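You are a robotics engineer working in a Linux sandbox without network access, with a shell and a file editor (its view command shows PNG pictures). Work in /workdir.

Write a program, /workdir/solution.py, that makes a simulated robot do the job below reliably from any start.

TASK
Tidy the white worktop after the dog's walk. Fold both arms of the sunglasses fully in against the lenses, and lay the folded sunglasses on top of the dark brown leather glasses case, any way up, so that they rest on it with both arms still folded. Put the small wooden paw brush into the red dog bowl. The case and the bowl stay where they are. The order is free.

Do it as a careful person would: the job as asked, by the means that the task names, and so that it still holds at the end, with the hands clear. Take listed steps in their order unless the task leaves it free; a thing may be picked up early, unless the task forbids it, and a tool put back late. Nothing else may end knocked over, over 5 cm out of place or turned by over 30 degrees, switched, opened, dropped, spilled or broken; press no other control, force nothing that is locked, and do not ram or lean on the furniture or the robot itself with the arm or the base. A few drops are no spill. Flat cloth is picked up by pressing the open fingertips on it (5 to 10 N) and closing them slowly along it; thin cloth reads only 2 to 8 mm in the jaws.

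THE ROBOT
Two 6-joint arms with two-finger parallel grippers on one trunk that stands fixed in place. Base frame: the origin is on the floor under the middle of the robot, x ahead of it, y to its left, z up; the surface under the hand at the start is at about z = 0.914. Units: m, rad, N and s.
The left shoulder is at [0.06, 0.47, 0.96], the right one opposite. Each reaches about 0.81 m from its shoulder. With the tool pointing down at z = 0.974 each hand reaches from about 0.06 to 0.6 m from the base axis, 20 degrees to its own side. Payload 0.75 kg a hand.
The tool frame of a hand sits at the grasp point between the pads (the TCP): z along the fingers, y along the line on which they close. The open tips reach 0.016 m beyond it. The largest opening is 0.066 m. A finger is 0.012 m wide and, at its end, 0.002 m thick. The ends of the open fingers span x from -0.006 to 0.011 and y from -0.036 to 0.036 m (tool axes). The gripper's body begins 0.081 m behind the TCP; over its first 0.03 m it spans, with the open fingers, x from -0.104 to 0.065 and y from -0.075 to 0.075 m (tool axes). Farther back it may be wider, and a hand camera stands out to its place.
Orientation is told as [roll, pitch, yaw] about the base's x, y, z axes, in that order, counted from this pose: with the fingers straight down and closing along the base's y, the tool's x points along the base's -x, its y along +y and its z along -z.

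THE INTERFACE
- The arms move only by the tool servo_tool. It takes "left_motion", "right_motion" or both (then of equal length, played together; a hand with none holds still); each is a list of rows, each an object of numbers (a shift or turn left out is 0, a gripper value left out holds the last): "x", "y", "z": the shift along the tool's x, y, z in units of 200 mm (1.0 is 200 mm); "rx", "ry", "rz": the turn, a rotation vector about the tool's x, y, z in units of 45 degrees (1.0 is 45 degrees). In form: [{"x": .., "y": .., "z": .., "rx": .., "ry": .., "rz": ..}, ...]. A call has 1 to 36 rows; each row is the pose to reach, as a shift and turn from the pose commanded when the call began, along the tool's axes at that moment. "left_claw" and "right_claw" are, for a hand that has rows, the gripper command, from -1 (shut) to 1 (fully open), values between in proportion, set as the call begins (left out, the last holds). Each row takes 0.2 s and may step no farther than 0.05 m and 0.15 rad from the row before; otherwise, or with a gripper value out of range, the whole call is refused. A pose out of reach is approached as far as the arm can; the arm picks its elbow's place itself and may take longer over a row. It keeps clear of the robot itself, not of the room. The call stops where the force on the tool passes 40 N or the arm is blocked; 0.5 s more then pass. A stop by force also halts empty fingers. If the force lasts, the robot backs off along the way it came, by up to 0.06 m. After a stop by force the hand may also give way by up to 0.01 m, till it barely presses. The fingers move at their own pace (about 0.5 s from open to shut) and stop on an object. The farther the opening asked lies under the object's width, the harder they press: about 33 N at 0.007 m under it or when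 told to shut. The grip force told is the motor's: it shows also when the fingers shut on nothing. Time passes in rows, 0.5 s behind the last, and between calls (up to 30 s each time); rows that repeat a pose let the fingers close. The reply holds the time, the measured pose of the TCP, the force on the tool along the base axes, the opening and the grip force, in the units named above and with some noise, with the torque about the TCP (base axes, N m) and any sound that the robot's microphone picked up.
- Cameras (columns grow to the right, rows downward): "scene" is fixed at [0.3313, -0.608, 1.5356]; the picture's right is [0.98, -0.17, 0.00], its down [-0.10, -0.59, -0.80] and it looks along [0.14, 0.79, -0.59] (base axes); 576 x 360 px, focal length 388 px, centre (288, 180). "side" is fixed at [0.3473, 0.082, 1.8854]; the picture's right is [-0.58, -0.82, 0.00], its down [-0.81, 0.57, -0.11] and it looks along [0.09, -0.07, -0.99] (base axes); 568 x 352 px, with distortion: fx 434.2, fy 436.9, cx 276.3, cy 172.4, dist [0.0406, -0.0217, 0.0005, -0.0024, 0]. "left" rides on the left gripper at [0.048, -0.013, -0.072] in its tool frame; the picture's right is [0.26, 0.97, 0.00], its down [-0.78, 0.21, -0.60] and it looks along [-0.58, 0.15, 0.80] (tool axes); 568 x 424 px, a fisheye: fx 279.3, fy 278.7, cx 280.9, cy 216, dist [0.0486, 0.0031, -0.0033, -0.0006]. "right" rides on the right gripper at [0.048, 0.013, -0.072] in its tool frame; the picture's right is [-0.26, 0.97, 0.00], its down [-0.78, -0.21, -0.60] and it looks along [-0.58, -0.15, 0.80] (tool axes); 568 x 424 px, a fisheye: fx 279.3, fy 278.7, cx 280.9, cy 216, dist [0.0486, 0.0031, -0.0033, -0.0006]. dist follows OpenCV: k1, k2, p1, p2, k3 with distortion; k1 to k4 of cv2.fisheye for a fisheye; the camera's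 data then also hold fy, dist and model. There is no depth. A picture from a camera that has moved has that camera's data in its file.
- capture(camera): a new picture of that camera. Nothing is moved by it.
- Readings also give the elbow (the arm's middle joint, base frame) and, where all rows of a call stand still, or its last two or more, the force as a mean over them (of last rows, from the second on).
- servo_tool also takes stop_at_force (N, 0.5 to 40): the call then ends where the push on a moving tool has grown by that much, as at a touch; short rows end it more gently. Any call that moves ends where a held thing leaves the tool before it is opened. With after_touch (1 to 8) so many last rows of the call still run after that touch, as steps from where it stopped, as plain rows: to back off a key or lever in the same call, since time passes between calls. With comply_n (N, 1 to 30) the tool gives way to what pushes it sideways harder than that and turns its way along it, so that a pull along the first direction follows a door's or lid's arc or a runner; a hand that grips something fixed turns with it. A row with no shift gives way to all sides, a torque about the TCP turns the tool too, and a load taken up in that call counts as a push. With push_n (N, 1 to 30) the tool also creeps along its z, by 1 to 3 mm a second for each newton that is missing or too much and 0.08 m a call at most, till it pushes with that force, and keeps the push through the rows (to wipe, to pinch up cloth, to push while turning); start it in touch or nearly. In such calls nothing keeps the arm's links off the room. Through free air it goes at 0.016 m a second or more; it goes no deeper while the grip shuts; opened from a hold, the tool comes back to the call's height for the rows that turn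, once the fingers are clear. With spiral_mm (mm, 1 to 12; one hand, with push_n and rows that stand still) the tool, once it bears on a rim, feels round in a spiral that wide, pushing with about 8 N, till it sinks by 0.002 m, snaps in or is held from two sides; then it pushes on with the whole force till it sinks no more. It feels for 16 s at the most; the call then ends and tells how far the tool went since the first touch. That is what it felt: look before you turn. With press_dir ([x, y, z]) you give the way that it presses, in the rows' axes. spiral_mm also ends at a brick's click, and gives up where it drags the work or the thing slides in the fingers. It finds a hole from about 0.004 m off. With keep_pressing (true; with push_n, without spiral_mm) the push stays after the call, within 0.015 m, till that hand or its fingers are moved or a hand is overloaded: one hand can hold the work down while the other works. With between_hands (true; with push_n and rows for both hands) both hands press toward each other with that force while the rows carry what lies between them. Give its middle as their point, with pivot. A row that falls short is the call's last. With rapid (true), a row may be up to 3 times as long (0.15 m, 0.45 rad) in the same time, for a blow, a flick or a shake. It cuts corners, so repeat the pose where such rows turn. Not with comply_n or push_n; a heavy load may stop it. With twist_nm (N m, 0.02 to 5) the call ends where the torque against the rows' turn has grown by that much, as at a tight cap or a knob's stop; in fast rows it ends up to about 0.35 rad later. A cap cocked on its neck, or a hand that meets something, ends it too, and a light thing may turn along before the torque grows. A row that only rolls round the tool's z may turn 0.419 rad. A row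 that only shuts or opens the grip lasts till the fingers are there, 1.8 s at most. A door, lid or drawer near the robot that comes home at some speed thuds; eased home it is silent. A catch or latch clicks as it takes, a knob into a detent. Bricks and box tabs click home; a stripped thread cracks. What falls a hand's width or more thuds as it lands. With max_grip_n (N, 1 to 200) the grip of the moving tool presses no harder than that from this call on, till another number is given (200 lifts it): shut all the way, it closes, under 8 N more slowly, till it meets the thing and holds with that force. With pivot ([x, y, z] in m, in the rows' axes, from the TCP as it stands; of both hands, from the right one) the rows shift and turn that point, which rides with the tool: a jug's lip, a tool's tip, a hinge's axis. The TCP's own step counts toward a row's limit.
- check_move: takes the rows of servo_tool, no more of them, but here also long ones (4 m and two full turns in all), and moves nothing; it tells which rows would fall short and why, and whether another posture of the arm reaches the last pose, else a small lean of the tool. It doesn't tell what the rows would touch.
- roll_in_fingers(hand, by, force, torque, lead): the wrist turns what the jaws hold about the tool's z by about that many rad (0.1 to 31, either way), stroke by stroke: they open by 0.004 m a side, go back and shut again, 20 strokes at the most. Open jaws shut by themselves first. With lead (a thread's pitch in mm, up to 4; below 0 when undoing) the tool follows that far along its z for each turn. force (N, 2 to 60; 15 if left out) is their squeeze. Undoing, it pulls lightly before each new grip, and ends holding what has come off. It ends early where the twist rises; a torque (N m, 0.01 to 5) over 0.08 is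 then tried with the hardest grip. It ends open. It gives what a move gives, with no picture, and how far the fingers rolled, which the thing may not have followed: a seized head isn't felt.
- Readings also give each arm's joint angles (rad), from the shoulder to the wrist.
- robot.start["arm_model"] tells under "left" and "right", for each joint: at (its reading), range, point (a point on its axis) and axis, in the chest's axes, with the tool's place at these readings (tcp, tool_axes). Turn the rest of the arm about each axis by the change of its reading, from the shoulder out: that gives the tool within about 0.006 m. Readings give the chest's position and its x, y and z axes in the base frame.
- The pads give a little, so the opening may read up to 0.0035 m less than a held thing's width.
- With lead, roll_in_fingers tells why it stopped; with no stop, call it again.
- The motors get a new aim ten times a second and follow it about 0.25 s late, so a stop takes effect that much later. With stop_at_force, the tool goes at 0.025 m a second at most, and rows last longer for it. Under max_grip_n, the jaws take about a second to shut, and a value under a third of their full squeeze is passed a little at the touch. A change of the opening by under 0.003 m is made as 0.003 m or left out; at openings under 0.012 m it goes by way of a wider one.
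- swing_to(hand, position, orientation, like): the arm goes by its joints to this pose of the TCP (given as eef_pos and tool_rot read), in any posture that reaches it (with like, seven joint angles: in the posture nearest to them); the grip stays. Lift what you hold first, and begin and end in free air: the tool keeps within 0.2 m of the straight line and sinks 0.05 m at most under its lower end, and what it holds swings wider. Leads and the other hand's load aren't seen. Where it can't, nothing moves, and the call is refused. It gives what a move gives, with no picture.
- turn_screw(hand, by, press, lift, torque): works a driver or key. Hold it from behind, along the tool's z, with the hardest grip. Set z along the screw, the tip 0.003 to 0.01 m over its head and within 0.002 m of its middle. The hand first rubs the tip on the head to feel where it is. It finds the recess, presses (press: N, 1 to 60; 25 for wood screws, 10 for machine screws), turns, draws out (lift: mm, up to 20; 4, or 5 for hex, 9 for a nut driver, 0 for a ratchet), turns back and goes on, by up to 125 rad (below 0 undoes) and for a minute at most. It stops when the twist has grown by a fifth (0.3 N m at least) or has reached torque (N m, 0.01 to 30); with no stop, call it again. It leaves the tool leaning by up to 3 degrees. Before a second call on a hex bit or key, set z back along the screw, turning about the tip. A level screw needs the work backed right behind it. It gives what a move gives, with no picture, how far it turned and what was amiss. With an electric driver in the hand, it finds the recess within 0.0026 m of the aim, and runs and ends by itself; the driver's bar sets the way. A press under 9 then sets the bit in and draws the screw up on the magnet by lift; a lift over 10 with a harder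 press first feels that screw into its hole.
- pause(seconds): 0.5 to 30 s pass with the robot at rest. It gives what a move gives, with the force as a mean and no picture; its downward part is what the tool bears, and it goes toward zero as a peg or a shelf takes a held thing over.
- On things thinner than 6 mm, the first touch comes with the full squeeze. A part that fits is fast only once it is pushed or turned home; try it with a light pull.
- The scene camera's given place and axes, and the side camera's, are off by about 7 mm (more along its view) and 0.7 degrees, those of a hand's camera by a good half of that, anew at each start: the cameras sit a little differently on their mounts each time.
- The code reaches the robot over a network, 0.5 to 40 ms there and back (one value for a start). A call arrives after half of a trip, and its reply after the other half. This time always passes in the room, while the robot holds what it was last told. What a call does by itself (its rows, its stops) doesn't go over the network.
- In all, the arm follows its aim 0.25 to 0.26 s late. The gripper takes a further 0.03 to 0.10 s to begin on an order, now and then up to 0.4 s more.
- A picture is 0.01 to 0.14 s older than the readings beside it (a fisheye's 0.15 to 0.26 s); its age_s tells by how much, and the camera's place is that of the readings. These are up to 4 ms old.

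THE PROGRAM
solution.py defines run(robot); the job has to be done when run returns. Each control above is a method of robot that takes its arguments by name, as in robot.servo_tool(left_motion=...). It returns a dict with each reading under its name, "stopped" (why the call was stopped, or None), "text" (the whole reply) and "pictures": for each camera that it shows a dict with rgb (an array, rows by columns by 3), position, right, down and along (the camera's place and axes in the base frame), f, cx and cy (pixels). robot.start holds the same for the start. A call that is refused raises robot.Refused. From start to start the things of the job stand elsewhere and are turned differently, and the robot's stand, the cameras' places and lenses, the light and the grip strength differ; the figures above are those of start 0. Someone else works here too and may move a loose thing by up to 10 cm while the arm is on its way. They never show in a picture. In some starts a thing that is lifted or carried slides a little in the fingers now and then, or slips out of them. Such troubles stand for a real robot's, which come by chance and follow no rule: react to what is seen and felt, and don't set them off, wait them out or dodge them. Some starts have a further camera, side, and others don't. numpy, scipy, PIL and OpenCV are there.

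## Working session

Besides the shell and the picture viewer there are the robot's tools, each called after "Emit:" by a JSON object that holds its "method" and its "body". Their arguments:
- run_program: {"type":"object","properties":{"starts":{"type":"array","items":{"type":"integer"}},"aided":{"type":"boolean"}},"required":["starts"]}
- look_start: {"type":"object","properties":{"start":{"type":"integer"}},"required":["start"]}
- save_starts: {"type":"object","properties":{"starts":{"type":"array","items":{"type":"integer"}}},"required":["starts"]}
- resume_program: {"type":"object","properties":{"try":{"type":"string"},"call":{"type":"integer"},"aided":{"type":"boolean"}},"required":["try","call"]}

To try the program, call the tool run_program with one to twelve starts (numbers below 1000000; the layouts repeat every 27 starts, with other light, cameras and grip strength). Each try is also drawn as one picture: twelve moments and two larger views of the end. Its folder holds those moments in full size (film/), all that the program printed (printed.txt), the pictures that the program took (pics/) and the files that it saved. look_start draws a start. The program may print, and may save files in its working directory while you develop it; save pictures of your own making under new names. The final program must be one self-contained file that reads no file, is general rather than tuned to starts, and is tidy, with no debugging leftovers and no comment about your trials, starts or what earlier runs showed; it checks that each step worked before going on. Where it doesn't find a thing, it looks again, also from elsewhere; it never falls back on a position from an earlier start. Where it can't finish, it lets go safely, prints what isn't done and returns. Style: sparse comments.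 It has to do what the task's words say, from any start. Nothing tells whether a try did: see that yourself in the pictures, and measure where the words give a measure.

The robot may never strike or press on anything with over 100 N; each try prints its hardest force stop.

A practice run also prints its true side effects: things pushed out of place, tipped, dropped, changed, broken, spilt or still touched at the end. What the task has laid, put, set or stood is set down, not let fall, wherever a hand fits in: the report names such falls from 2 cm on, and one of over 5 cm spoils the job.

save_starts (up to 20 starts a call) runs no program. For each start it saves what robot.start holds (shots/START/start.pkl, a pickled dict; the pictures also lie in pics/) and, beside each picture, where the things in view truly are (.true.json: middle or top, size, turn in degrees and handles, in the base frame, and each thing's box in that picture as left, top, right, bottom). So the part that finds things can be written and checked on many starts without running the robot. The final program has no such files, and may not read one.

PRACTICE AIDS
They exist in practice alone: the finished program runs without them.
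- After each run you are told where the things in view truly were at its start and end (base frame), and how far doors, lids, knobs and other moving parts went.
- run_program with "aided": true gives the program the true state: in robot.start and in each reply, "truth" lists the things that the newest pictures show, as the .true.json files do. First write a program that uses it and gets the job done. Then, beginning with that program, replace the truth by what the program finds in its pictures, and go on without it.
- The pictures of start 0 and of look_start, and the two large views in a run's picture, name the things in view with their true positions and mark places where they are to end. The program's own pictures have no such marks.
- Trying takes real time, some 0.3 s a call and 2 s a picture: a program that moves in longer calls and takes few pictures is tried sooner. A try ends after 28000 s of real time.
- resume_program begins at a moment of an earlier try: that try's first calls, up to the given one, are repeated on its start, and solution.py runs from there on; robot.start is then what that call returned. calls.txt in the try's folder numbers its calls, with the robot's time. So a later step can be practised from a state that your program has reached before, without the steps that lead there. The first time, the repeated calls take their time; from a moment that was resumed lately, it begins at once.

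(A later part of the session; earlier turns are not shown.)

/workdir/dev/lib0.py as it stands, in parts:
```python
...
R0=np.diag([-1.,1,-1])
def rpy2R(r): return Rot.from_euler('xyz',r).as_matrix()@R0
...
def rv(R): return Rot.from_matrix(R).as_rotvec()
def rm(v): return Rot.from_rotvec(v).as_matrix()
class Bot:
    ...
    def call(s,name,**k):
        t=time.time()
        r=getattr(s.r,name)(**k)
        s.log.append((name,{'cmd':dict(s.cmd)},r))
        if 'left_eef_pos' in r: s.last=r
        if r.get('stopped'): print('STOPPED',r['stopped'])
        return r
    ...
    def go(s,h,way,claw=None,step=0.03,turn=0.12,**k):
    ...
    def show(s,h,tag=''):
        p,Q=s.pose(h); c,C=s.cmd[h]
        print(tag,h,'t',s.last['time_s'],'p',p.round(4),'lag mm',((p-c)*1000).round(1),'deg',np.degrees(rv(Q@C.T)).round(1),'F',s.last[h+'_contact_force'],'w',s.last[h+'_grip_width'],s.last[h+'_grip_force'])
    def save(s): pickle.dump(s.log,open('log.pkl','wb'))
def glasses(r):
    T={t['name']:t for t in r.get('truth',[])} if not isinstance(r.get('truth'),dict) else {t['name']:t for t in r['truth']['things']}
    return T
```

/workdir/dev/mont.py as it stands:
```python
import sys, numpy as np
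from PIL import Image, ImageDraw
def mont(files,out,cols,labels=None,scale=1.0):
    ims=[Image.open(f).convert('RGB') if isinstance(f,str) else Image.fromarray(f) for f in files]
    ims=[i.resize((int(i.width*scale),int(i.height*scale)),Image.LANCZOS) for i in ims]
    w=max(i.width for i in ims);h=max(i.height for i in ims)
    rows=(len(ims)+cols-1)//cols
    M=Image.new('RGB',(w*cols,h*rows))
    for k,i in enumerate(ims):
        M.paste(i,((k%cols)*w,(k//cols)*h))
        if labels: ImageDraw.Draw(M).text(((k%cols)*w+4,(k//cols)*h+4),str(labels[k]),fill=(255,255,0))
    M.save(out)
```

View /workdir/dev/a.png

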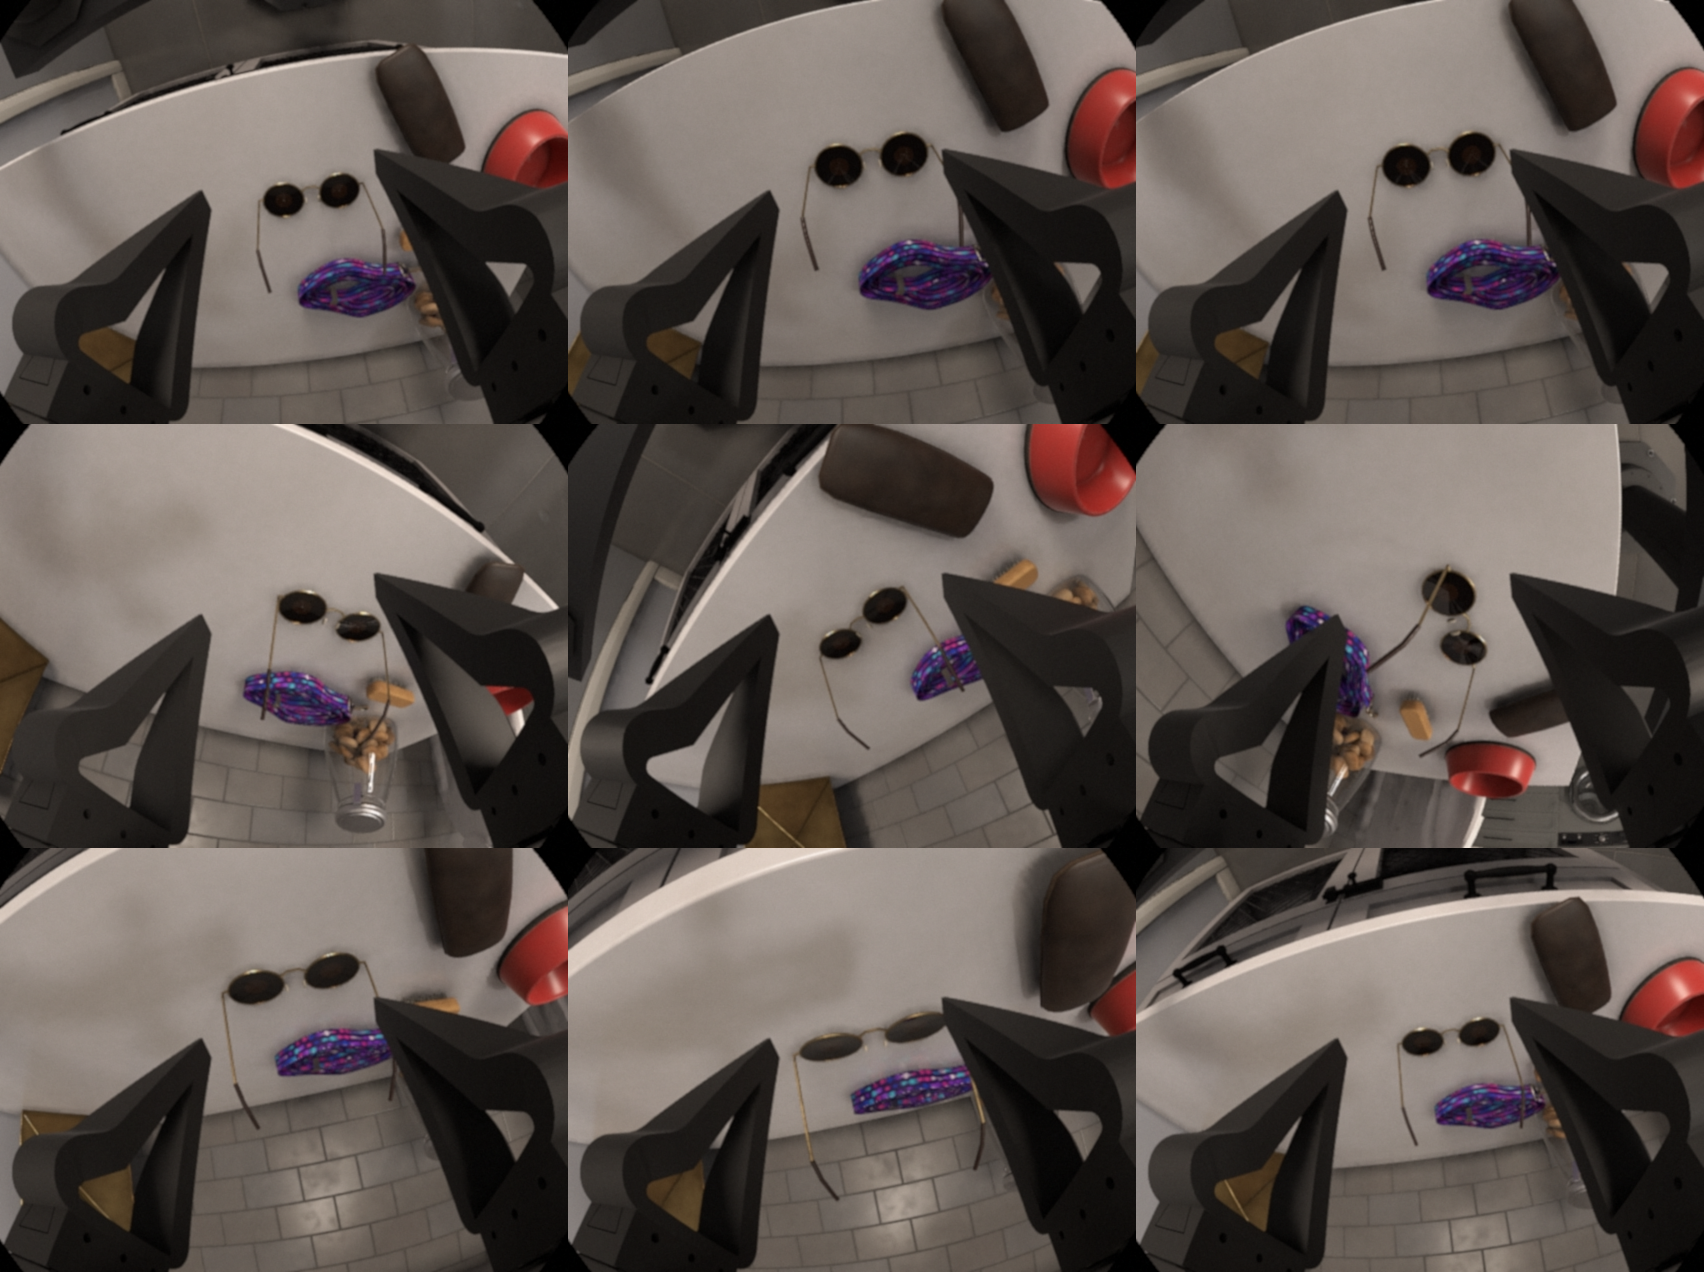

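View /workdir/runs/003_start0/film.png

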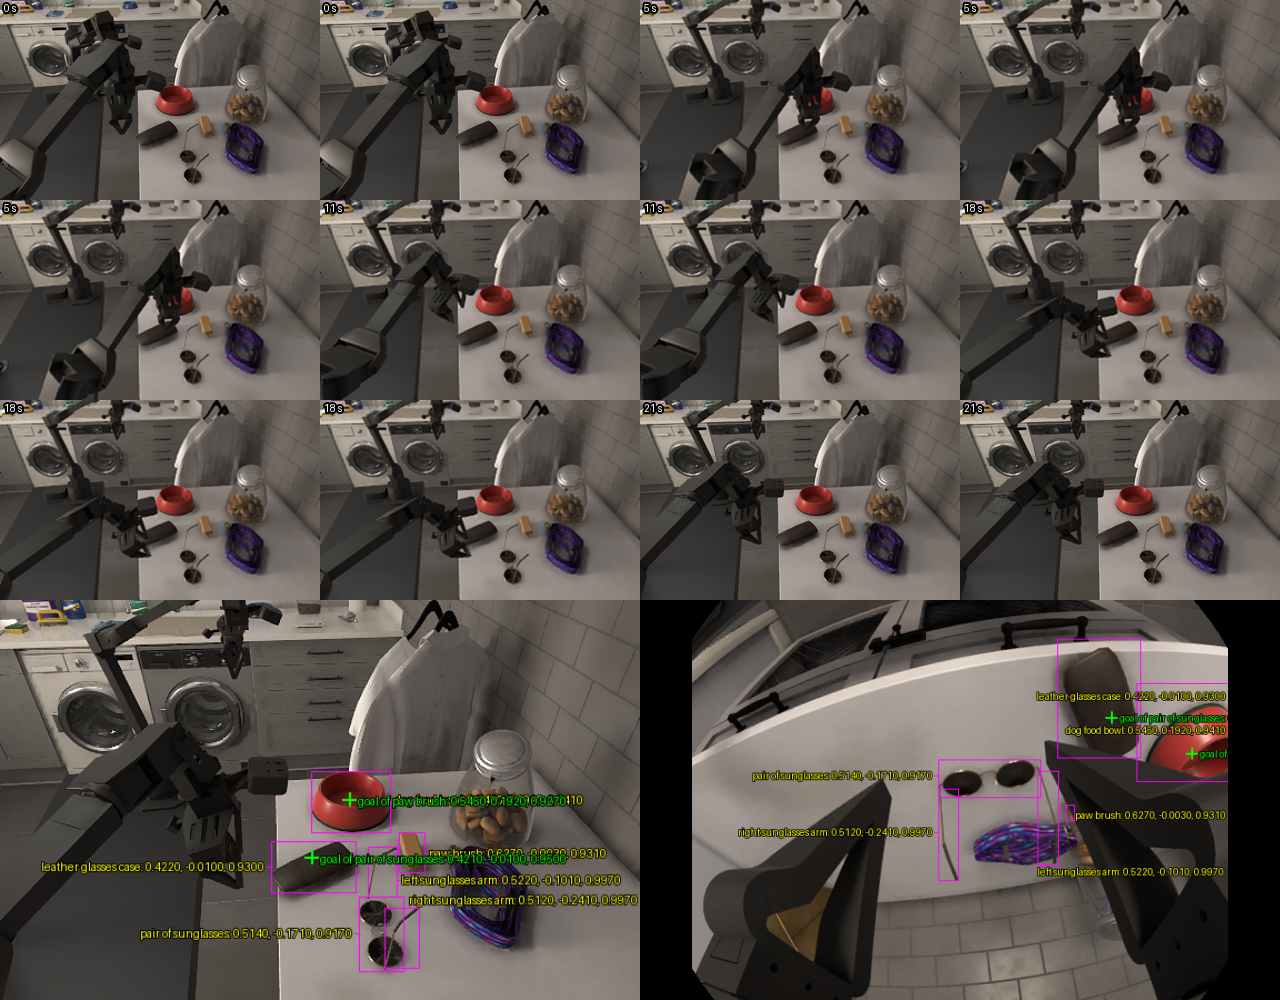

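```bash
cd /workdir; cat > dev/cam.py <<'E'
import numpy as np, cv2
from scipy.spatial.transform import Rotation as Rot
def ortho(M):
    u,_,v=np.linalg.svd(M); return u@v
class Cam:
    def __init__(s,pic):
        s.rgb=pic['rgb']; s.p=np.array(pic['position'],float)
        s.R=ortho(np.array([pic['right'],pic['down'],pic['along']],float).T)
        s.f=np.array([pic['f'],pic.get('fy',pic['f'])]); s.c=np.array([pic['cx'],pic['cy']])
        s.model=pic.get('model'); s.k=np.array(pic.get('dist',np.zeros(5)),float)
    def pix(s,X):
        X=np.asarray(X,float)
        if s.model=='fisheye':
            r=np.hypot(X[...,0],X[...,1])+1e-12; t=np.arctan2(r,X[...,2]); t2=t*t; k=s.k
            d=t*(1+t2*(k[0]+t2*(k[1]+t2*(k[2]+t2*k[3]))))
            return X[...,:2]*(d/r)[...,None]*s.f+s.c
        x=X[...,0]/X[...,2];y=X[...,1]/X[...,2];r2=x*x+y*y;k1,k2,p1,p2,k3=s.k
        g=1+r2*(k1+r2*(k2+r2*k3))
        return np.stack([x*g+2*p1*x*y+p2*(r2+2*x*x),y*g+p1*(r2+2*y*y)+2*p2*x*y],-1)*s.f+s.c
    def proj(s,P): return s.pix((np.asarray(P,float)-s.p)@s.R)
    def dirs(s,uv):
        m=(np.asarray(uv,float)-s.c)/s.f
        if s.model=='fisheye':
            d=np.hypot(m[...,0],m[...,1])+1e-12; t=d.copy(); k=s.k
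            for _ in range(8):
                t2=t*t; t=d/(1+t2*(k[0]+t2*(k[1]+t2*(k[2]+t2*k[3]))))
            return np.concatenate([m*(np.sin(t)/d)[...,None],np.cos(t)[...,None]],-1)
        x=m.copy()
        for _ in range(8):
            x=x+m-(s.pix(np.concatenate([x,np.ones_like(x[...,:1])],-1))-s.c)/s.f
        v=np.concatenate([x,np.ones_like(x[...,:1])],-1)
        return v/np.linalg.norm(v,axis=-1,keepdims=True)
    def ray(s,uv): return s.dirs(uv)@s.R.T
    def on(s,uv,z):
        d=s.ray(uv); return s.p+d*((z-s.p[2])/d[...,2])[...,None]
E
python3 -c "
import pickle,sys,cv2,numpy as np
sys.path.insert(0,'dev')
from mont import mont
from cam import *
L=pickle.load(open('runs/003_start0/log.pkl','rb'))
C=[Cam(l[2]['pictures']['right']) for l in L if l[0]=='capture']
a=np.radians(-4.4);G=Rot.from_euler('z',a).as_matrix();o=np.array([0.514,-0.171,0.914])
t=np.linspace(0,6.3,30)
cur=[np.c_[0.025*np.cos(t),s*0.04+0.028*np.sin(t),0*t+0.004] for s in(1,-1)]+[np.array([[-0.0075,s*0.073,0.01],[-0.005,s*0.072,0.105],[0.025,s*0.066,0.156]]) for s in (1,-1)]
ims=[]
for k in (1,3,4,5,6,7):
    c=C[k]
    uv=[c.proj(q@G.T+o) for q in cur]; m=np.vstack(uv); x0,y0=((m.min(0)+m.max(0))/2-120).astype(int)
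    print(k,x0,y0)
    im=cv2.resize(cv2.copyMakeBorder(c.rgb,99,99,99,99,0)[y0+99:y0+339,x0+99:x0+339],None,fx=2.5,fy=2.5,interpolation=cv2.INTER_CUBIC)
    for q in uv: cv2.polylines(im,[(((q-[x0,y0])+0.5)*2.5).astype(np.int32)],False,(0,255,0),1)
    ims.append(im)
mont(ims,'dev/a.png',3)
"
```

```text
1 194 86
3 202 129
4 203 129
5 161 130
6 187 80
7 198 153
```

View /workdir/dev/a.png

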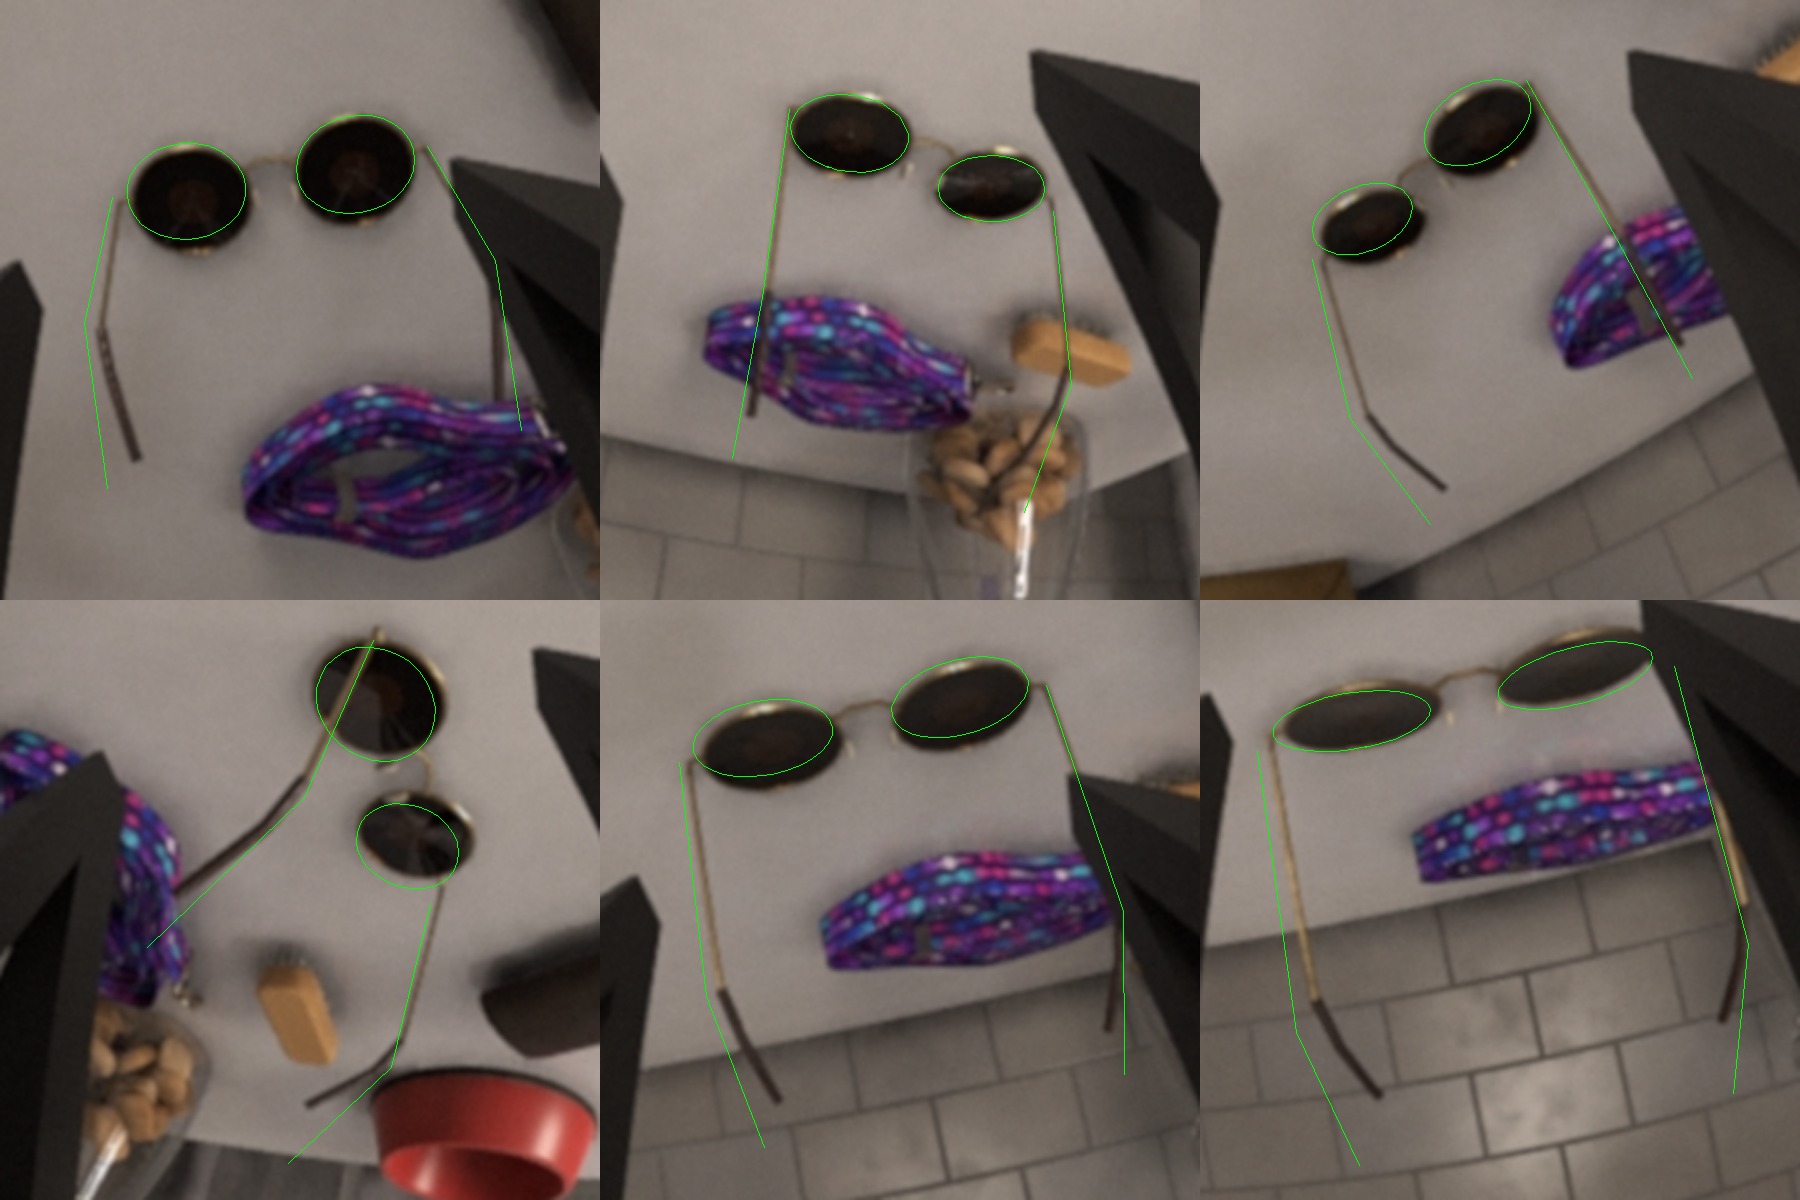

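```bash
cd /workdir; cat > dev/data.py <<'E'
import pickle, json, glob, numpy as np
def start(s):
    d=pickle.load(open(f'/workdir/shots/{s}/start.pkl','rb'))
    T={}
    for f in glob.glob(f'/workdir/shots/{s}/pics/*.true.json'):
        for t in json.load(open(f))['things']: T[t['name']]=t
    return d,T
def gpose(T):
    l=np.array(T['left sunglasses arm']['pivot']);r=np.array(T['right sunglasses arm']['pivot'])
    a=np.arctan2(*(l-r)[[1,0]])-np.pi/2
    u=np.array([np.cos(a),np.sin(a),0])
    o=((l+r)/2+0.0075*u+np.array(T['pair of sunglasses']['centre']))/2; o[2]=0.914
    return o,a
E
python3 -c "
import pickle,sys,cv2,numpy as np
sys.path.insert(0,'dev')
from mont import mont
from cam import *
from data import *
t=np.linspace(0,6.3,30)
cur=[np.c_[0.025*np.cos(t),s*0.04+0.028*np.sin(t),0*t+0.004] for s in(1,-1)]+[np.array([[-0.0075,s*0.073,0.01],[-0.005,s*0.072,0.105],[0.025,s*0.066,0.156]]) for s in (1,-1)]
ims=[];S=[0,2,4,5,8,10,16,18,19,20,22,23,27,29,31,32]
for s in S:
    d,T=start(s); c=Cam(d['pictures']['right']); o,a=gpose(T);G=Rot.from_euler('z',a).as_matrix()
    uv=[c.proj(q@G.T+o) for q in cur]; m=np.vstack(uv); x0,y0=((m.min(0)+m.max(0))/2-100).astype(int)
    im=cv2.resize(cv2.copyMakeBorder(c.rgb,99,99,99,99,0)[y0+99:y0+299,x0+99:x0+299],None,fx=1.6,fy=1.6,interpolation=cv2.INTER_CUBIC)
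    for q in uv: cv2.polylines(im,[(((q-[x0,y0])+0.5)*1.6).astype(np.int32)],False,(0,255,0),1)
    ims.append(im)
mont(ims,'dev/a.png',4,S)
for s in range(8):
    d,T=start(s)
    for h in ('left','right'):
        p=d['pictures'][h]; print(s,h,p['f'],p['fy'],p['cx'],p['cy'],p['dist'],p['rgb'].shape)
"
```

```text
0 left 279.3 278.7 280.9 216.0 [ 0.0486  0.0031 -0.0033 -0.0006] (424, 568, 3)
0 right 279.3 278.7 280.9 216.0 [ 0.0486  0.0031 -0.0033 -0.0006] (424, 568, 3)
1 left 279.3 278.7 280.9 216.0 [ 0.0486  0.0031 -0.0033 -0.0006] (424, 568, 3)
1 right 279.3 278.7 280.9 216.0 [ 0.0486  0.0031 -0.0033 -0.0006] (424, 568, 3)
2 left 279.3 278.7 280.9 216.0 [ 0.0486  0.0031 -0.0033 -0.0006] (424, 568, 3)
2 right 279.3 278.7 280.9 216.0 [ 0.0486  0.0031 -0.0033 -0.0006] (424, 568, 3)
3 left 279.3 278.7 280.9 216.0 [ 0.0486  0.0031 -0.0033 -0.0006] (424, 568, 3)
3 right 279.3 278.7 280.9 216.0 [ 0.0486  0.0031 -0.0033 -0.0006] (424, 568, 3)
4 left 279.3 278.7 280.9 216.0 [ 0.0486  0.0031 -0.0033 -0.0006] (424, 568, 3)
4 right 279.3 278.7 280.9 216.0 [ 0.0486  0.0031 -0.0033 -0.0006] (424, 568, 3)
5 left 279.3 278.7 280.9 216.0 [ 0.0486  0.0031 -0.0033 -0.0006] (424, 568, 3)
5 right 279.3 278.7 280.9 216.0 [ 0.0486  0.0031 -0.0033 -0.0006] (424, 568, 3)
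6 left 279.3 278.7 280.9 216.0 [ 0.0486  0.0031 -0.0033 -0.0006] (424, 568, 3)
6 right 279.3 278.7 280.9 216.0 [ 0.0486  0.0031 -0.0033 -0.0006] (424, 568, 3)
7 left 279.3 278.7 280.9 216.0 [ 0.0486  0.0031 -0.0033 -0.0006] (424, 568, 3)
7 right 279.3 278.7 280.9 216.0 [ 0.0486  0.0031 -0.0033 -0.0006] (424, 568, 3)
```

View /workdir/dev/a.png

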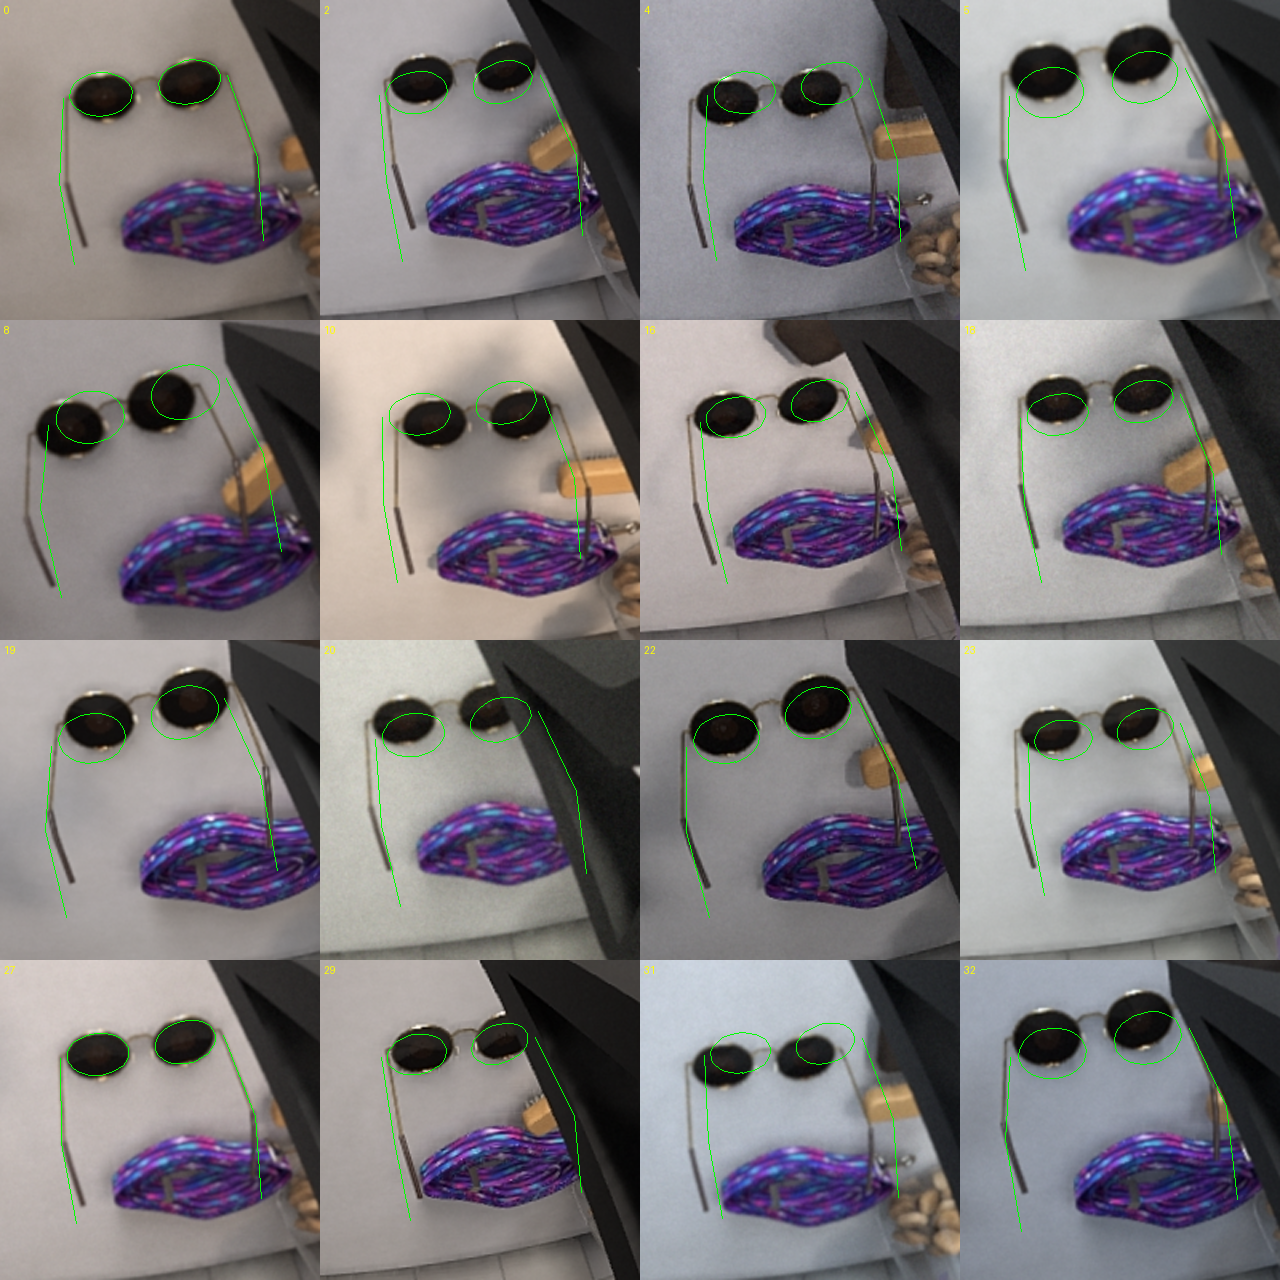

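```bash
cd /workdir; cat >> dev/lib0.py <<'E'
def Rx(a): return rm([a,0,0])
def Ry(a): return rm([0,a,0])
def Rz(a): return rm([0,0,a])
RT=np.array([[0,0,1.],[0,1,0],[-1,0,0]])
SG={'right':1,'left':-1}
def shoulder(h): return np.array([0.06,-0.47*SG[h],0.96])
L1,A1,L2,L3=np.hypot(.3,.06),np.arctan2(.06,.3),0.3,0.2
def fk(h,q):
    A=Rz(q[0]); e=shoulder(h)+A@Ry(q[1]+A1)@[0,0,L1]
    B=A@Ry(q[1]+q[2]-np.pi/2); w=e+B[:,0]*L2
    C=B@Rx(q[3])@Ry(q[4])@Rx(q[5])
    return w+C[:,0]*L3,C@RT
def joints(h,r):
    q=np.array(r[h+'_joint angles'])[[0,1,3,4,5,6]]; s=SG[h]
    return q*[s,1,1,s,1,s]
def ik(h,p,Q):
    w=np.asarray(p)-Q[:,2]*L3-shoulder(h); f=np.arctan2(w[1],w[0]); r=np.hypot(w[0],w[1]); d=np.linalg.norm(w)
    c=(d*d-L1*L1-L2*L2)/(2*L1*L2)
    if c>1: return None
    g=np.arccos(c); q2=np.arctan2(r,w[2])-np.arctan2(L2*np.sin(g),L1+L2*np.cos(g))-A1; q3=g+A1
    M=(Rz(f)@Ry(q2+q3-np.pi/2)).T@Q@RT.T
    q5=np.arccos(np.clip(M[0,0],-1,1)); q4=np.arctan2(M[1,0],-M[2,0]); q6=np.arctan2(M[0,1],M[0,2])
    return np.array([f,q2,q3,q4,q5,q6])
def state(r):
    T=glasses(r); g=T.get('pair of sunglasses',{})
    return ' '.join(f"{n[0].upper()} {T[n]['now']} {T[n]['pivot']}" for n in('left sunglasses arm','right sunglasses arm') if n in T)+f" G {g.get('centre')} {g.get('yaw')} {g.get('tilt')}"
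E
python3 -c "
import sys,pickle;sys.path.insert(0,'dev')
from lib0 import *
L=pickle.load(open('runs/003_start0/log.pkl','rb'))
for l in L:
  r=l[2]
  if 'left_eef_pos' in r:
    for h in SG:
        q=joints(h,r);p,Q=fk(h,q);P=rpy2R(r[h+'_tool_rot'])
        print(h,((p-r[h+'_eef_pos'])*1e3).round(1),np.degrees(rv(Q@P.T)).round(2),(ik(h,r[h+'_eef_pos'],P)-q).round(3))
" | tail -12
cat > solution.py <<'E'
import sys, os, time
sys.path.insert(0,'/workdir/dev')
from lib0 import *
from data import gpose
def run(robot):
    b=Bot(robot)
    T=glasses(robot.start); o,a=gpose(T); G=Rz(a)
    b.go('left',[([0.3,0.4,1.2],R0)])
    h='right'
    for s in (-1,1):
        Q=G@rpy2R([0,-0.7,0])
        def at(ang,r=0.075,off=0.006):
            t=np.radians(ang)
            loc=np.array([-0.006,s*0.073,0.010])+r*np.array([0,-s*np.sin(t),np.cos(t)])+off*np.array([0,s*np.cos(t),np.sin(t)])
            return o+G@loc-Q[:,2]*0.006
        p=at(0,off=0.025)
        b.go(h,[(p+[-0.08,0,0.08],Q)],claw=-1); b.show(h)
        b.go(h,[(p,Q)]); b.show(h)
        b.call('capture',camera=h)
        for ang in range(0,81,8):
            print(ik(h,at(ang),Q).round(2))
            r=b.go(h,[(at(ang),Q)],step=0.004); b.show(h,ang); print('    ',state(r))
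            if ang%24==0: b.call('capture',camera=h);b.call('capture',camera='scene')
        b.go(h,[(at(80)+[-0.04,0,0.04],Q),(at(80)+[-0.1,0,0.12],Q)])
    b.save()
E
```

```text
right [ 0.4 -0.2 -0.4] [-0.1   0.04  0.02] [ 0.001 -0.002  0.001  0.001 -0.     0.001]
left [ 0.4 -0.2 -0.3] [-0.1   0.1  -0.12] [-0.001 -0.002  0.     0.002 -0.    -0.002]
right [ 0.4  0.5 -0.9] [ 0.04  0.04 -0.  ] [ 0.001 -0.001 -0.001 -0.001  0.003 -0.   ]
left [ 0.4 -0.3 -0.3] [-0.1   0.1  -0.12] [-0.001 -0.002  0.     0.002 -0.    -0.002]
right [ 0.5  0.1 -0.5] [-0.14  0.1   0.03] [-0.    -0.003  0.003  0.001 -0.002  0.001]
left [ 0.4 -0.3 -0.3] [-0.1   0.1  -0.12] [-0.001 -0.002  0.     0.002 -0.    -0.002]
right [ 0.7  0.3 -0.2] [-0.04 -0.02 -0.08] [ 0.001 -0.003  0.003  0.001 -0.    -0.001]
left [ 0.4 -0.3 -0.3] [-0.1   0.1  -0.12] [-0.001 -0.002  0.     0.002 -0.    -0.002]
right [ 0.2  0.2 -0.6] [0.01 0.08 0.01] [ 0.001 -0.002  0.    -0.001  0.001  0.001]
left [ 0.4 -0.3 -0.3] [-0.1   0.1  -0.12] [-0.001 -0.002  0.     0.002 -0.    -0.002]
right [ 0.1  0.6 -0. ] [ 0.08 -0.    0.05] [-0.    -0.001  0.001 -0.001  0.001  0.   ]
left [ 0.4 -0.3 -0.3] [-0.1   0.1  -0.12] [-0.001 -0.002  0.     0.002 -0.    -0.002]
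```

Emit:
{"method": "run_program", "body": {"starts": [0], "aided": true}}

```text
start 0: the program ran to its end; ended at 38 s after 47 calls; force stops 0; side effects: none; picture: runs/004_start0/film.png
truly, at the start (base frame, m): left sunglasses arm middle [0.522, -0.101, 0.997], turned to 0.0 degrees (shut 0.0, open 87.0); right sunglasses arm middle [0.512, -0.241, 0.997], turned to 0.0 degrees (shut 0.0, open 87.0); pair of sunglasses middle [0.514, -0.171, 0.917], turned -94.0 degrees; leather glasses case middle [0.422, -0.01, 0.93], turned -157.0 degrees; paw brush middle [0.627, -0.003, 0.931], turned 82.0 degrees; dog food bowl middle [0.545, 0.192, 0.941], turned -112.0 degrees
truly, at the end (base frame, m): left sunglasses arm middle [0.521, -0.173, 0.932], turned to 81.8 degrees (shut 0.0, open 87.0); right sunglasses arm middle [0.521, -0.173, 0.925], turned to 87.0 degrees (shut 0.0, open 87.0); pair of sunglasses middle [0.52, -0.173, 0.917], turned -95.0 degrees; leather glasses case middle [0.422, -0.01, 0.93], turned -157.0 degrees; paw brush middle [0.627, -0.003, 0.931], turned 82.0 degrees; dog food bowl middle [0.545, 0.192, 0.941], turned -112.0 degrees; lead loop clamp middle [0.732, -0.175, 0.931], turned 59.0 degrees; dotted dog lead middle [0.729, -0.128, 0.93], its own corners [[0.697, -0.048, 0.915], [0.729, -0.175, 0.915], [0.729, -0.175, 0.945], [0.697, -0.048, 0.945]], 19% lying open; snap hook middle [0.715, -0.011, 0.931], turned -126.0 degrees; left drawer middle [0.611, -0.05, 0.741], slid to 0.0 (shut 0.0, open 0.42); jar clasp middle [0.764, 0.007, 1.08], turned to 0.0 degrees (shut 0.0, open 75.0); dog biscuit middle [0.777, 0.038, 1.021], turned -43.0 degrees; dog biscuit middle [0.773, 0.05, 0.998],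 turned 78.0 degrees; crate bolt middle [0.354, -0.289, 0.641], slid to 0.0 (shut 0.0, open 0.043); dog biscuit middle [0.779, 0.033, 0.958], turned 61.0 degrees; dog biscuit middle [0.799, 0.009, 0.969], turned -32.0 degrees
truly, parts that move: left sunglasses arm turns from 0 (shut) to 87 (open) degrees: 0 at the start, 0 to 81.9 on the way, 81.8 at the end; right sunglasses arm turns from 0 (shut) to 87 (open) degrees: 0 at the start, 0 to 87 on the way, 87 at the end; jar clasp turns from 0 (shut) to 75 (open) degrees: 0 at the start, 0 to 0 on the way, 0 at the end; crate bolt slides from 0 (shut) to 43 (open) mm: 0 at the start, 0 to 0 on the way, 0 at the end; left drawer slides from 0 (shut) to 420 (open) mm: 0 at the start, 0 to 0 on the way, 0 at the end; right drawer slides from 0 (shut) to 420 (open) mm: 0 at the start, 0 to 0 on the way, 0 at the end; treat jar lid turns from 0 (shut) to 150 (open) degrees: -0 at the start, -0 to -0 on the way, -0 at the end
3.5 -17.8] deg [-1.3  1.4  0.3] F [15.5, 20.4, 1.7] w 0.0 24.0
     L 4.7 [0.515, -0.097, 0.924] R 79.4 [0.504, -0.243, 0.924] G [0.517, -0.171, 0.917] -94.0 89
[ 0.85  0.48  1.24 -0.64  1.05  1.15]
16 right t 27.4 p [ 0.5083 -0.1087  0.9863] lag mm [ -0.2   3.4 -16. ] deg [-1.2  1.3  0.2] F [16.4, 19.0, 0.9] w 0.0 23.6
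     L 16.1 [0.515, -0.098, 0.924] R 79.5 [0.504, -0.243, 0.924] G [0.517, -0.171, 0.917] -94.0 89
[ 0.84  0.45  1.3  -0.64  1.03  1.15]
24 right t 28.5 p [ 0.5087 -0.1187  0.9843] lag mm [  0.9   3.5 -15.2] deg [-1.2  1.3  0.2] F [15.6, 17.9, 1.3] w 0.0 23.9
     L 27.4 [0.515, -0.098, 0.924] R 79.5 [0.504, -0.243, 0.924] G [0.517, -0.171, 0.917] -94.0 89
[ 0.83  0.42  1.35 -0.65  1.    1.16]
32 right t 29.7 p [ 0.5072 -0.1284  0.98  ] lag mm [  0.2   3.4 -15.4] deg [-1.2  1.3  0.2] F [14.2, 17.7, 0.9] w 0.0 23.1
     L 38.5 [0.515, -0.098, 0.924] R 79.6 [0.504, -0.243, 0.924] G [0.518, -0.171, 0.917] -95.0 89
[ 0.82  0.4   1.4  -0.66  0.96  1.17]
40 right t 30.8 p [ 0.5063 -0.1377  0.9754] lag mm [ -0.1   3.  -14.5] deg [-1.2  1.3  0.2] F [14.8, 16.4, 0.7] w 0.0 24.0
     L 48.2 [0.516, -0.098, 0.924] R 79.6 [0.504, -0.243, 0.924] G [0.518, -0.171, 0.917] -95.0 89
[ 0.81  0.39  1.45 -0.67  0.93  1.19]
48 right t 32.0 p [ 0.506  -0.1461  0.9693] lag mm [  0.2   2.7 -13.9] deg [-1.1  1.3  0.2] F [14.8, 16.7, -0.3] w 0.0 23.7
     L 57.8 [0.517, -0.098, 0.924] R 79.7 [0.504, -0.244, 0.924] G [0.518, -0.172, 0.917] -95.0 89
[ 0.8   0.38  1.49 -0.68  0.9   1.2 ]
56 right t 33.2 p [ 0.5055 -0.1535  0.9611] lag mm [  0.3   2.4 -14.4] deg [-1.1  1.3  0.2] F [13.8, 16.5, -0.4] w 0.0 23.6
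     L 67.4 [0.518, -0.099, 0.924] R 79.8 [0.504, -0.244, 0.924] G [0.519, -0.172, 0.917] -95.0 89
[ 0.79  0.37  1.53 -0.7   0.87  1.22]
64 right t 34.3 p [ 0.5038 -0.1591  0.953 ] lag mm [ -1.    2.7 -13.9] deg [-1.   1.3  0.1] F [14.0, 15.5, -0.1] w 0.0 23.9
     L 75.1 [0.518, -0.099, 0.924] R 82.6 [0.504, -0.244, 0.924] G [0.519, -0.172, 0.917] -95.0 89
[ 0.78  0.37  1.57 -0.71  0.84  1.25]
72 right t 35.5 p [ 0.5045 -0.1643  0.9461] lag mm [  0.1   2.2 -11.4] deg [-0.9  1.   0.3] F [14.0, 15.4, -1.2] w 0.0 23.4
     L 81.8 [0.519, -0.099, 0.924] R 87.0 [0.505, -0.245, 0.924] G [0.52, -0.173, 0.917] -95.0 89
[ 0.78  0.38  1.59 -0.73  0.81  1.27]
80 right t 36.7 p [ 0.5039 -0.1648  0.9448] lag mm [-0.3  5.1 -2.7] deg [-0.3  0.2  0.6] F [11.2, 13.2, 3.0] w 0.0 23.3
     L 81.9 [0.519, -0.099, 0.924] R 87.0 [0.505, -0.245, 0.924] G [0.52, -0.173, 0.917] -95.0 89
```

```bash
cd /workdir; grep -v '^\[' runs/004_start0/printed.txt | head -30 | cut -c1-150; python3 -c "
import pickle,sys; sys.path.insert(0,'dev')
from mont import mont
L=pickle.load(open('runs/004_start0/log.pkl','rb'))
mont([l[2]['pictures']['right']['rgb'] for l in L if l[0]=='capture' and 'right' in l[2]['pictures']][1:],'dev/a.png',3,scale=0.9)
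"
```

```text
 right t 4.5 p [ 0.4174 -0.2652  1.0771] lag mm [ 0.6  2.6 -6.5] deg [-0.2  1.3  0.2] F [10.7, 11.3, 5.0] w 0.0 23.8
 right t 5.9 p [ 0.4913 -0.2687  1.0048] lag mm [-5.5 -0.9  1.2] deg [0.2 0.6 0.2] F [-11.7, -8.0, -1.9] w 0.0 23.7
0 right t 7.4 p [ 0.4965 -0.251   1.0053] lag mm [-1.7 -2.2  1.7] deg [0.3 0.2 0.2] F [-11.1, -9.4, -3.8] w 0.0 23.3
     L 0.0 [0.512, -0.097, 0.924] R 0.0 [0.501, -0.243, 0.924] G [0.514, -0.171, 0.917] -94.0 89
8 right t 8.6 p [ 0.497  -0.2402  1.005 ] lag mm [-2.  -1.8  1.3] deg [0.4 0.2 0.1] F [-11.2, -10.4, -2.7] w 0.0 23.4
     L 0.0 [0.512, -0.097, 0.924] R 4.1 [0.502, -0.243, 0.924] G [0.515, -0.171, 0.917] -94.0 89
16 right t 9.8 p [ 0.4984 -0.2308  1.004 ] lag mm [-1.4 -2.8  1.7] deg [0.3 0.1 0.1] F [-11.8, -10.9, -3.5] w 0.0 23.5
     L 0.0 [0.512, -0.097, 0.924] R 12.4 [0.502, -0.243, 0.924] G [0.515, -0.171, 0.917] -94.0 89
24 right t 10.9 p [ 0.4982 -0.2199  1.0007] lag mm [-2.3 -2.   1.2] deg [0.2 0.2 0.1] F [-12.1, -11.5, -3.2] w 0.0 23.3
     L 0.0 [0.512, -0.097, 0.924] R 21.6 [0.502, -0.243, 0.924] G [0.515, -0.171, 0.917] -94.0 89
32 right t 12.1 p [ 0.5    -0.2097  0.997 ] lag mm [-1.3 -1.4  1.6] deg [0.3 0.2 0.2] F [-9.6, -11.0, -2.8] w 0.0 23.4
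     L 0.0 [0.512, -0.097, 0.924] R 31.1 [0.502, -0.243, 0.924] G [0.515, -0.171, 0.917] -94.0 89
40 right t 13.2 p [ 0.5008 -0.2003  0.9914] lag mm [-1.1 -1.   1.5] deg [0.2 0.2 0.1] F [-10.7, -11.6, -2.3] w 0.0 23.4
     L 0.0 [0.512, -0.097, 0.924] R 40.2 [0.502, -0.243, 0.924] G [0.515, -0.171, 0.917] -94.0 89
48 right t 14.4 p [ 0.501  -0.1924  0.9849] lag mm [-1.6 -1.1  1.7] deg [0.2 0.2 0.1] F [-11.7, -12.2, -3.1] w 0.0 23.8
     L 0.0 [0.512, -0.097, 0.924] R 48.0 [0.503, -0.243, 0.924] G [0.515, -0.171, 0.917] -94.0 89
56 right t 15.6 p [ 0.5015 -0.1858  0.9783] lag mm [-1.6 -1.6  2.8] deg [0.2 0.2 0. ] F [-10.1, -12.0, -1.3] w 0.0 23.7
     L 0.0 [0.512, -0.097, 0.924] R 55.5 [0.503, -0.243, 0.924] G [0.516, -0.171, 0.917] -93.0 89
64 right t 16.7 p [ 0.5012 -0.1807  0.9691] lag mm [-2.3 -2.5  2.2] deg [ 0.   0.3 -0.1] F [-11.6, -10.7, -0.2] w 0.0 23.7
     L 0.0 [0.512, -0.097, 0.924] R 63.8 [0.504, -0.243, 0.924] G [0.516, -0.171, 0.917] -93.0 89
72 right t 17.9 p [ 0.5021 -0.176   0.9585] lag mm [-1.8 -2.4  1. ] deg [-0.1  0.3 -0.2] F [-11.5, -11.2, 0.2] w 0.0 23.6
     L 0.0 [0.512, -0.097, 0.924] R 73.2 [0.504, -0.243, 0.924] G [0.516, -0.171, 0.917] -93.0 89
80 right t 19.1 p [ 0.5027 -0.1718  0.9517] lag mm [-1.4 -1.6  4.2] deg [ 0.2 -0.  -0.2] F [-5.7, -5.1, 2.3] w 0.0 23.6
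     L 0.0 [0.512, -0.097, 0.924] R 79.4 [0.505, -0.243, 0.924] G [0.516, -0.17, 0.917] -93.0 89
 right t 22.1 p [ 0.431  -0.0757  1.0837] lag mm [-0.5 -3.4  0.1] deg [ 0.1 -0.2 -0. ] F [-10.0, -18.5, -9.2] w 0.0 23.7
 right t 23.5 p [ 0.5086 -0.0726  1.0054] lag mm [-2.9 -0.3  1.8] deg [-0.2  0.2 -0.2] F [-15.3, -18.9, -3.7] w 0.0 24.0
0 right t 25.0 p [ 0.5092 -0.0886  0.985 ] lag mm [ -0.9   2.7 -18.6] deg [-1.4  1.4  0.2] F [17.0, 20.7, 2.4] w 0.0 23.2
     L 0.0 [0.512, -0.097, 0.924] R 79.4 [0.505, -0.243, 0.924] G [0.516, -0.17, 0.917] -93.0 89
8 right t 26.2 p [ 0.5089 -0.0982  0.9859] lag mm [ -0.4   3.5 -17.8] deg [-1.3  1.4  0.3] F [15.5, 20.4, 1.7] w 0.0 24.0
     L 4.7 [0.515, -0.097, 0.924] R 79.4 [0.504, -0.243, 0.924] G [0.517, -0.171, 0.917] -94.0 89
```

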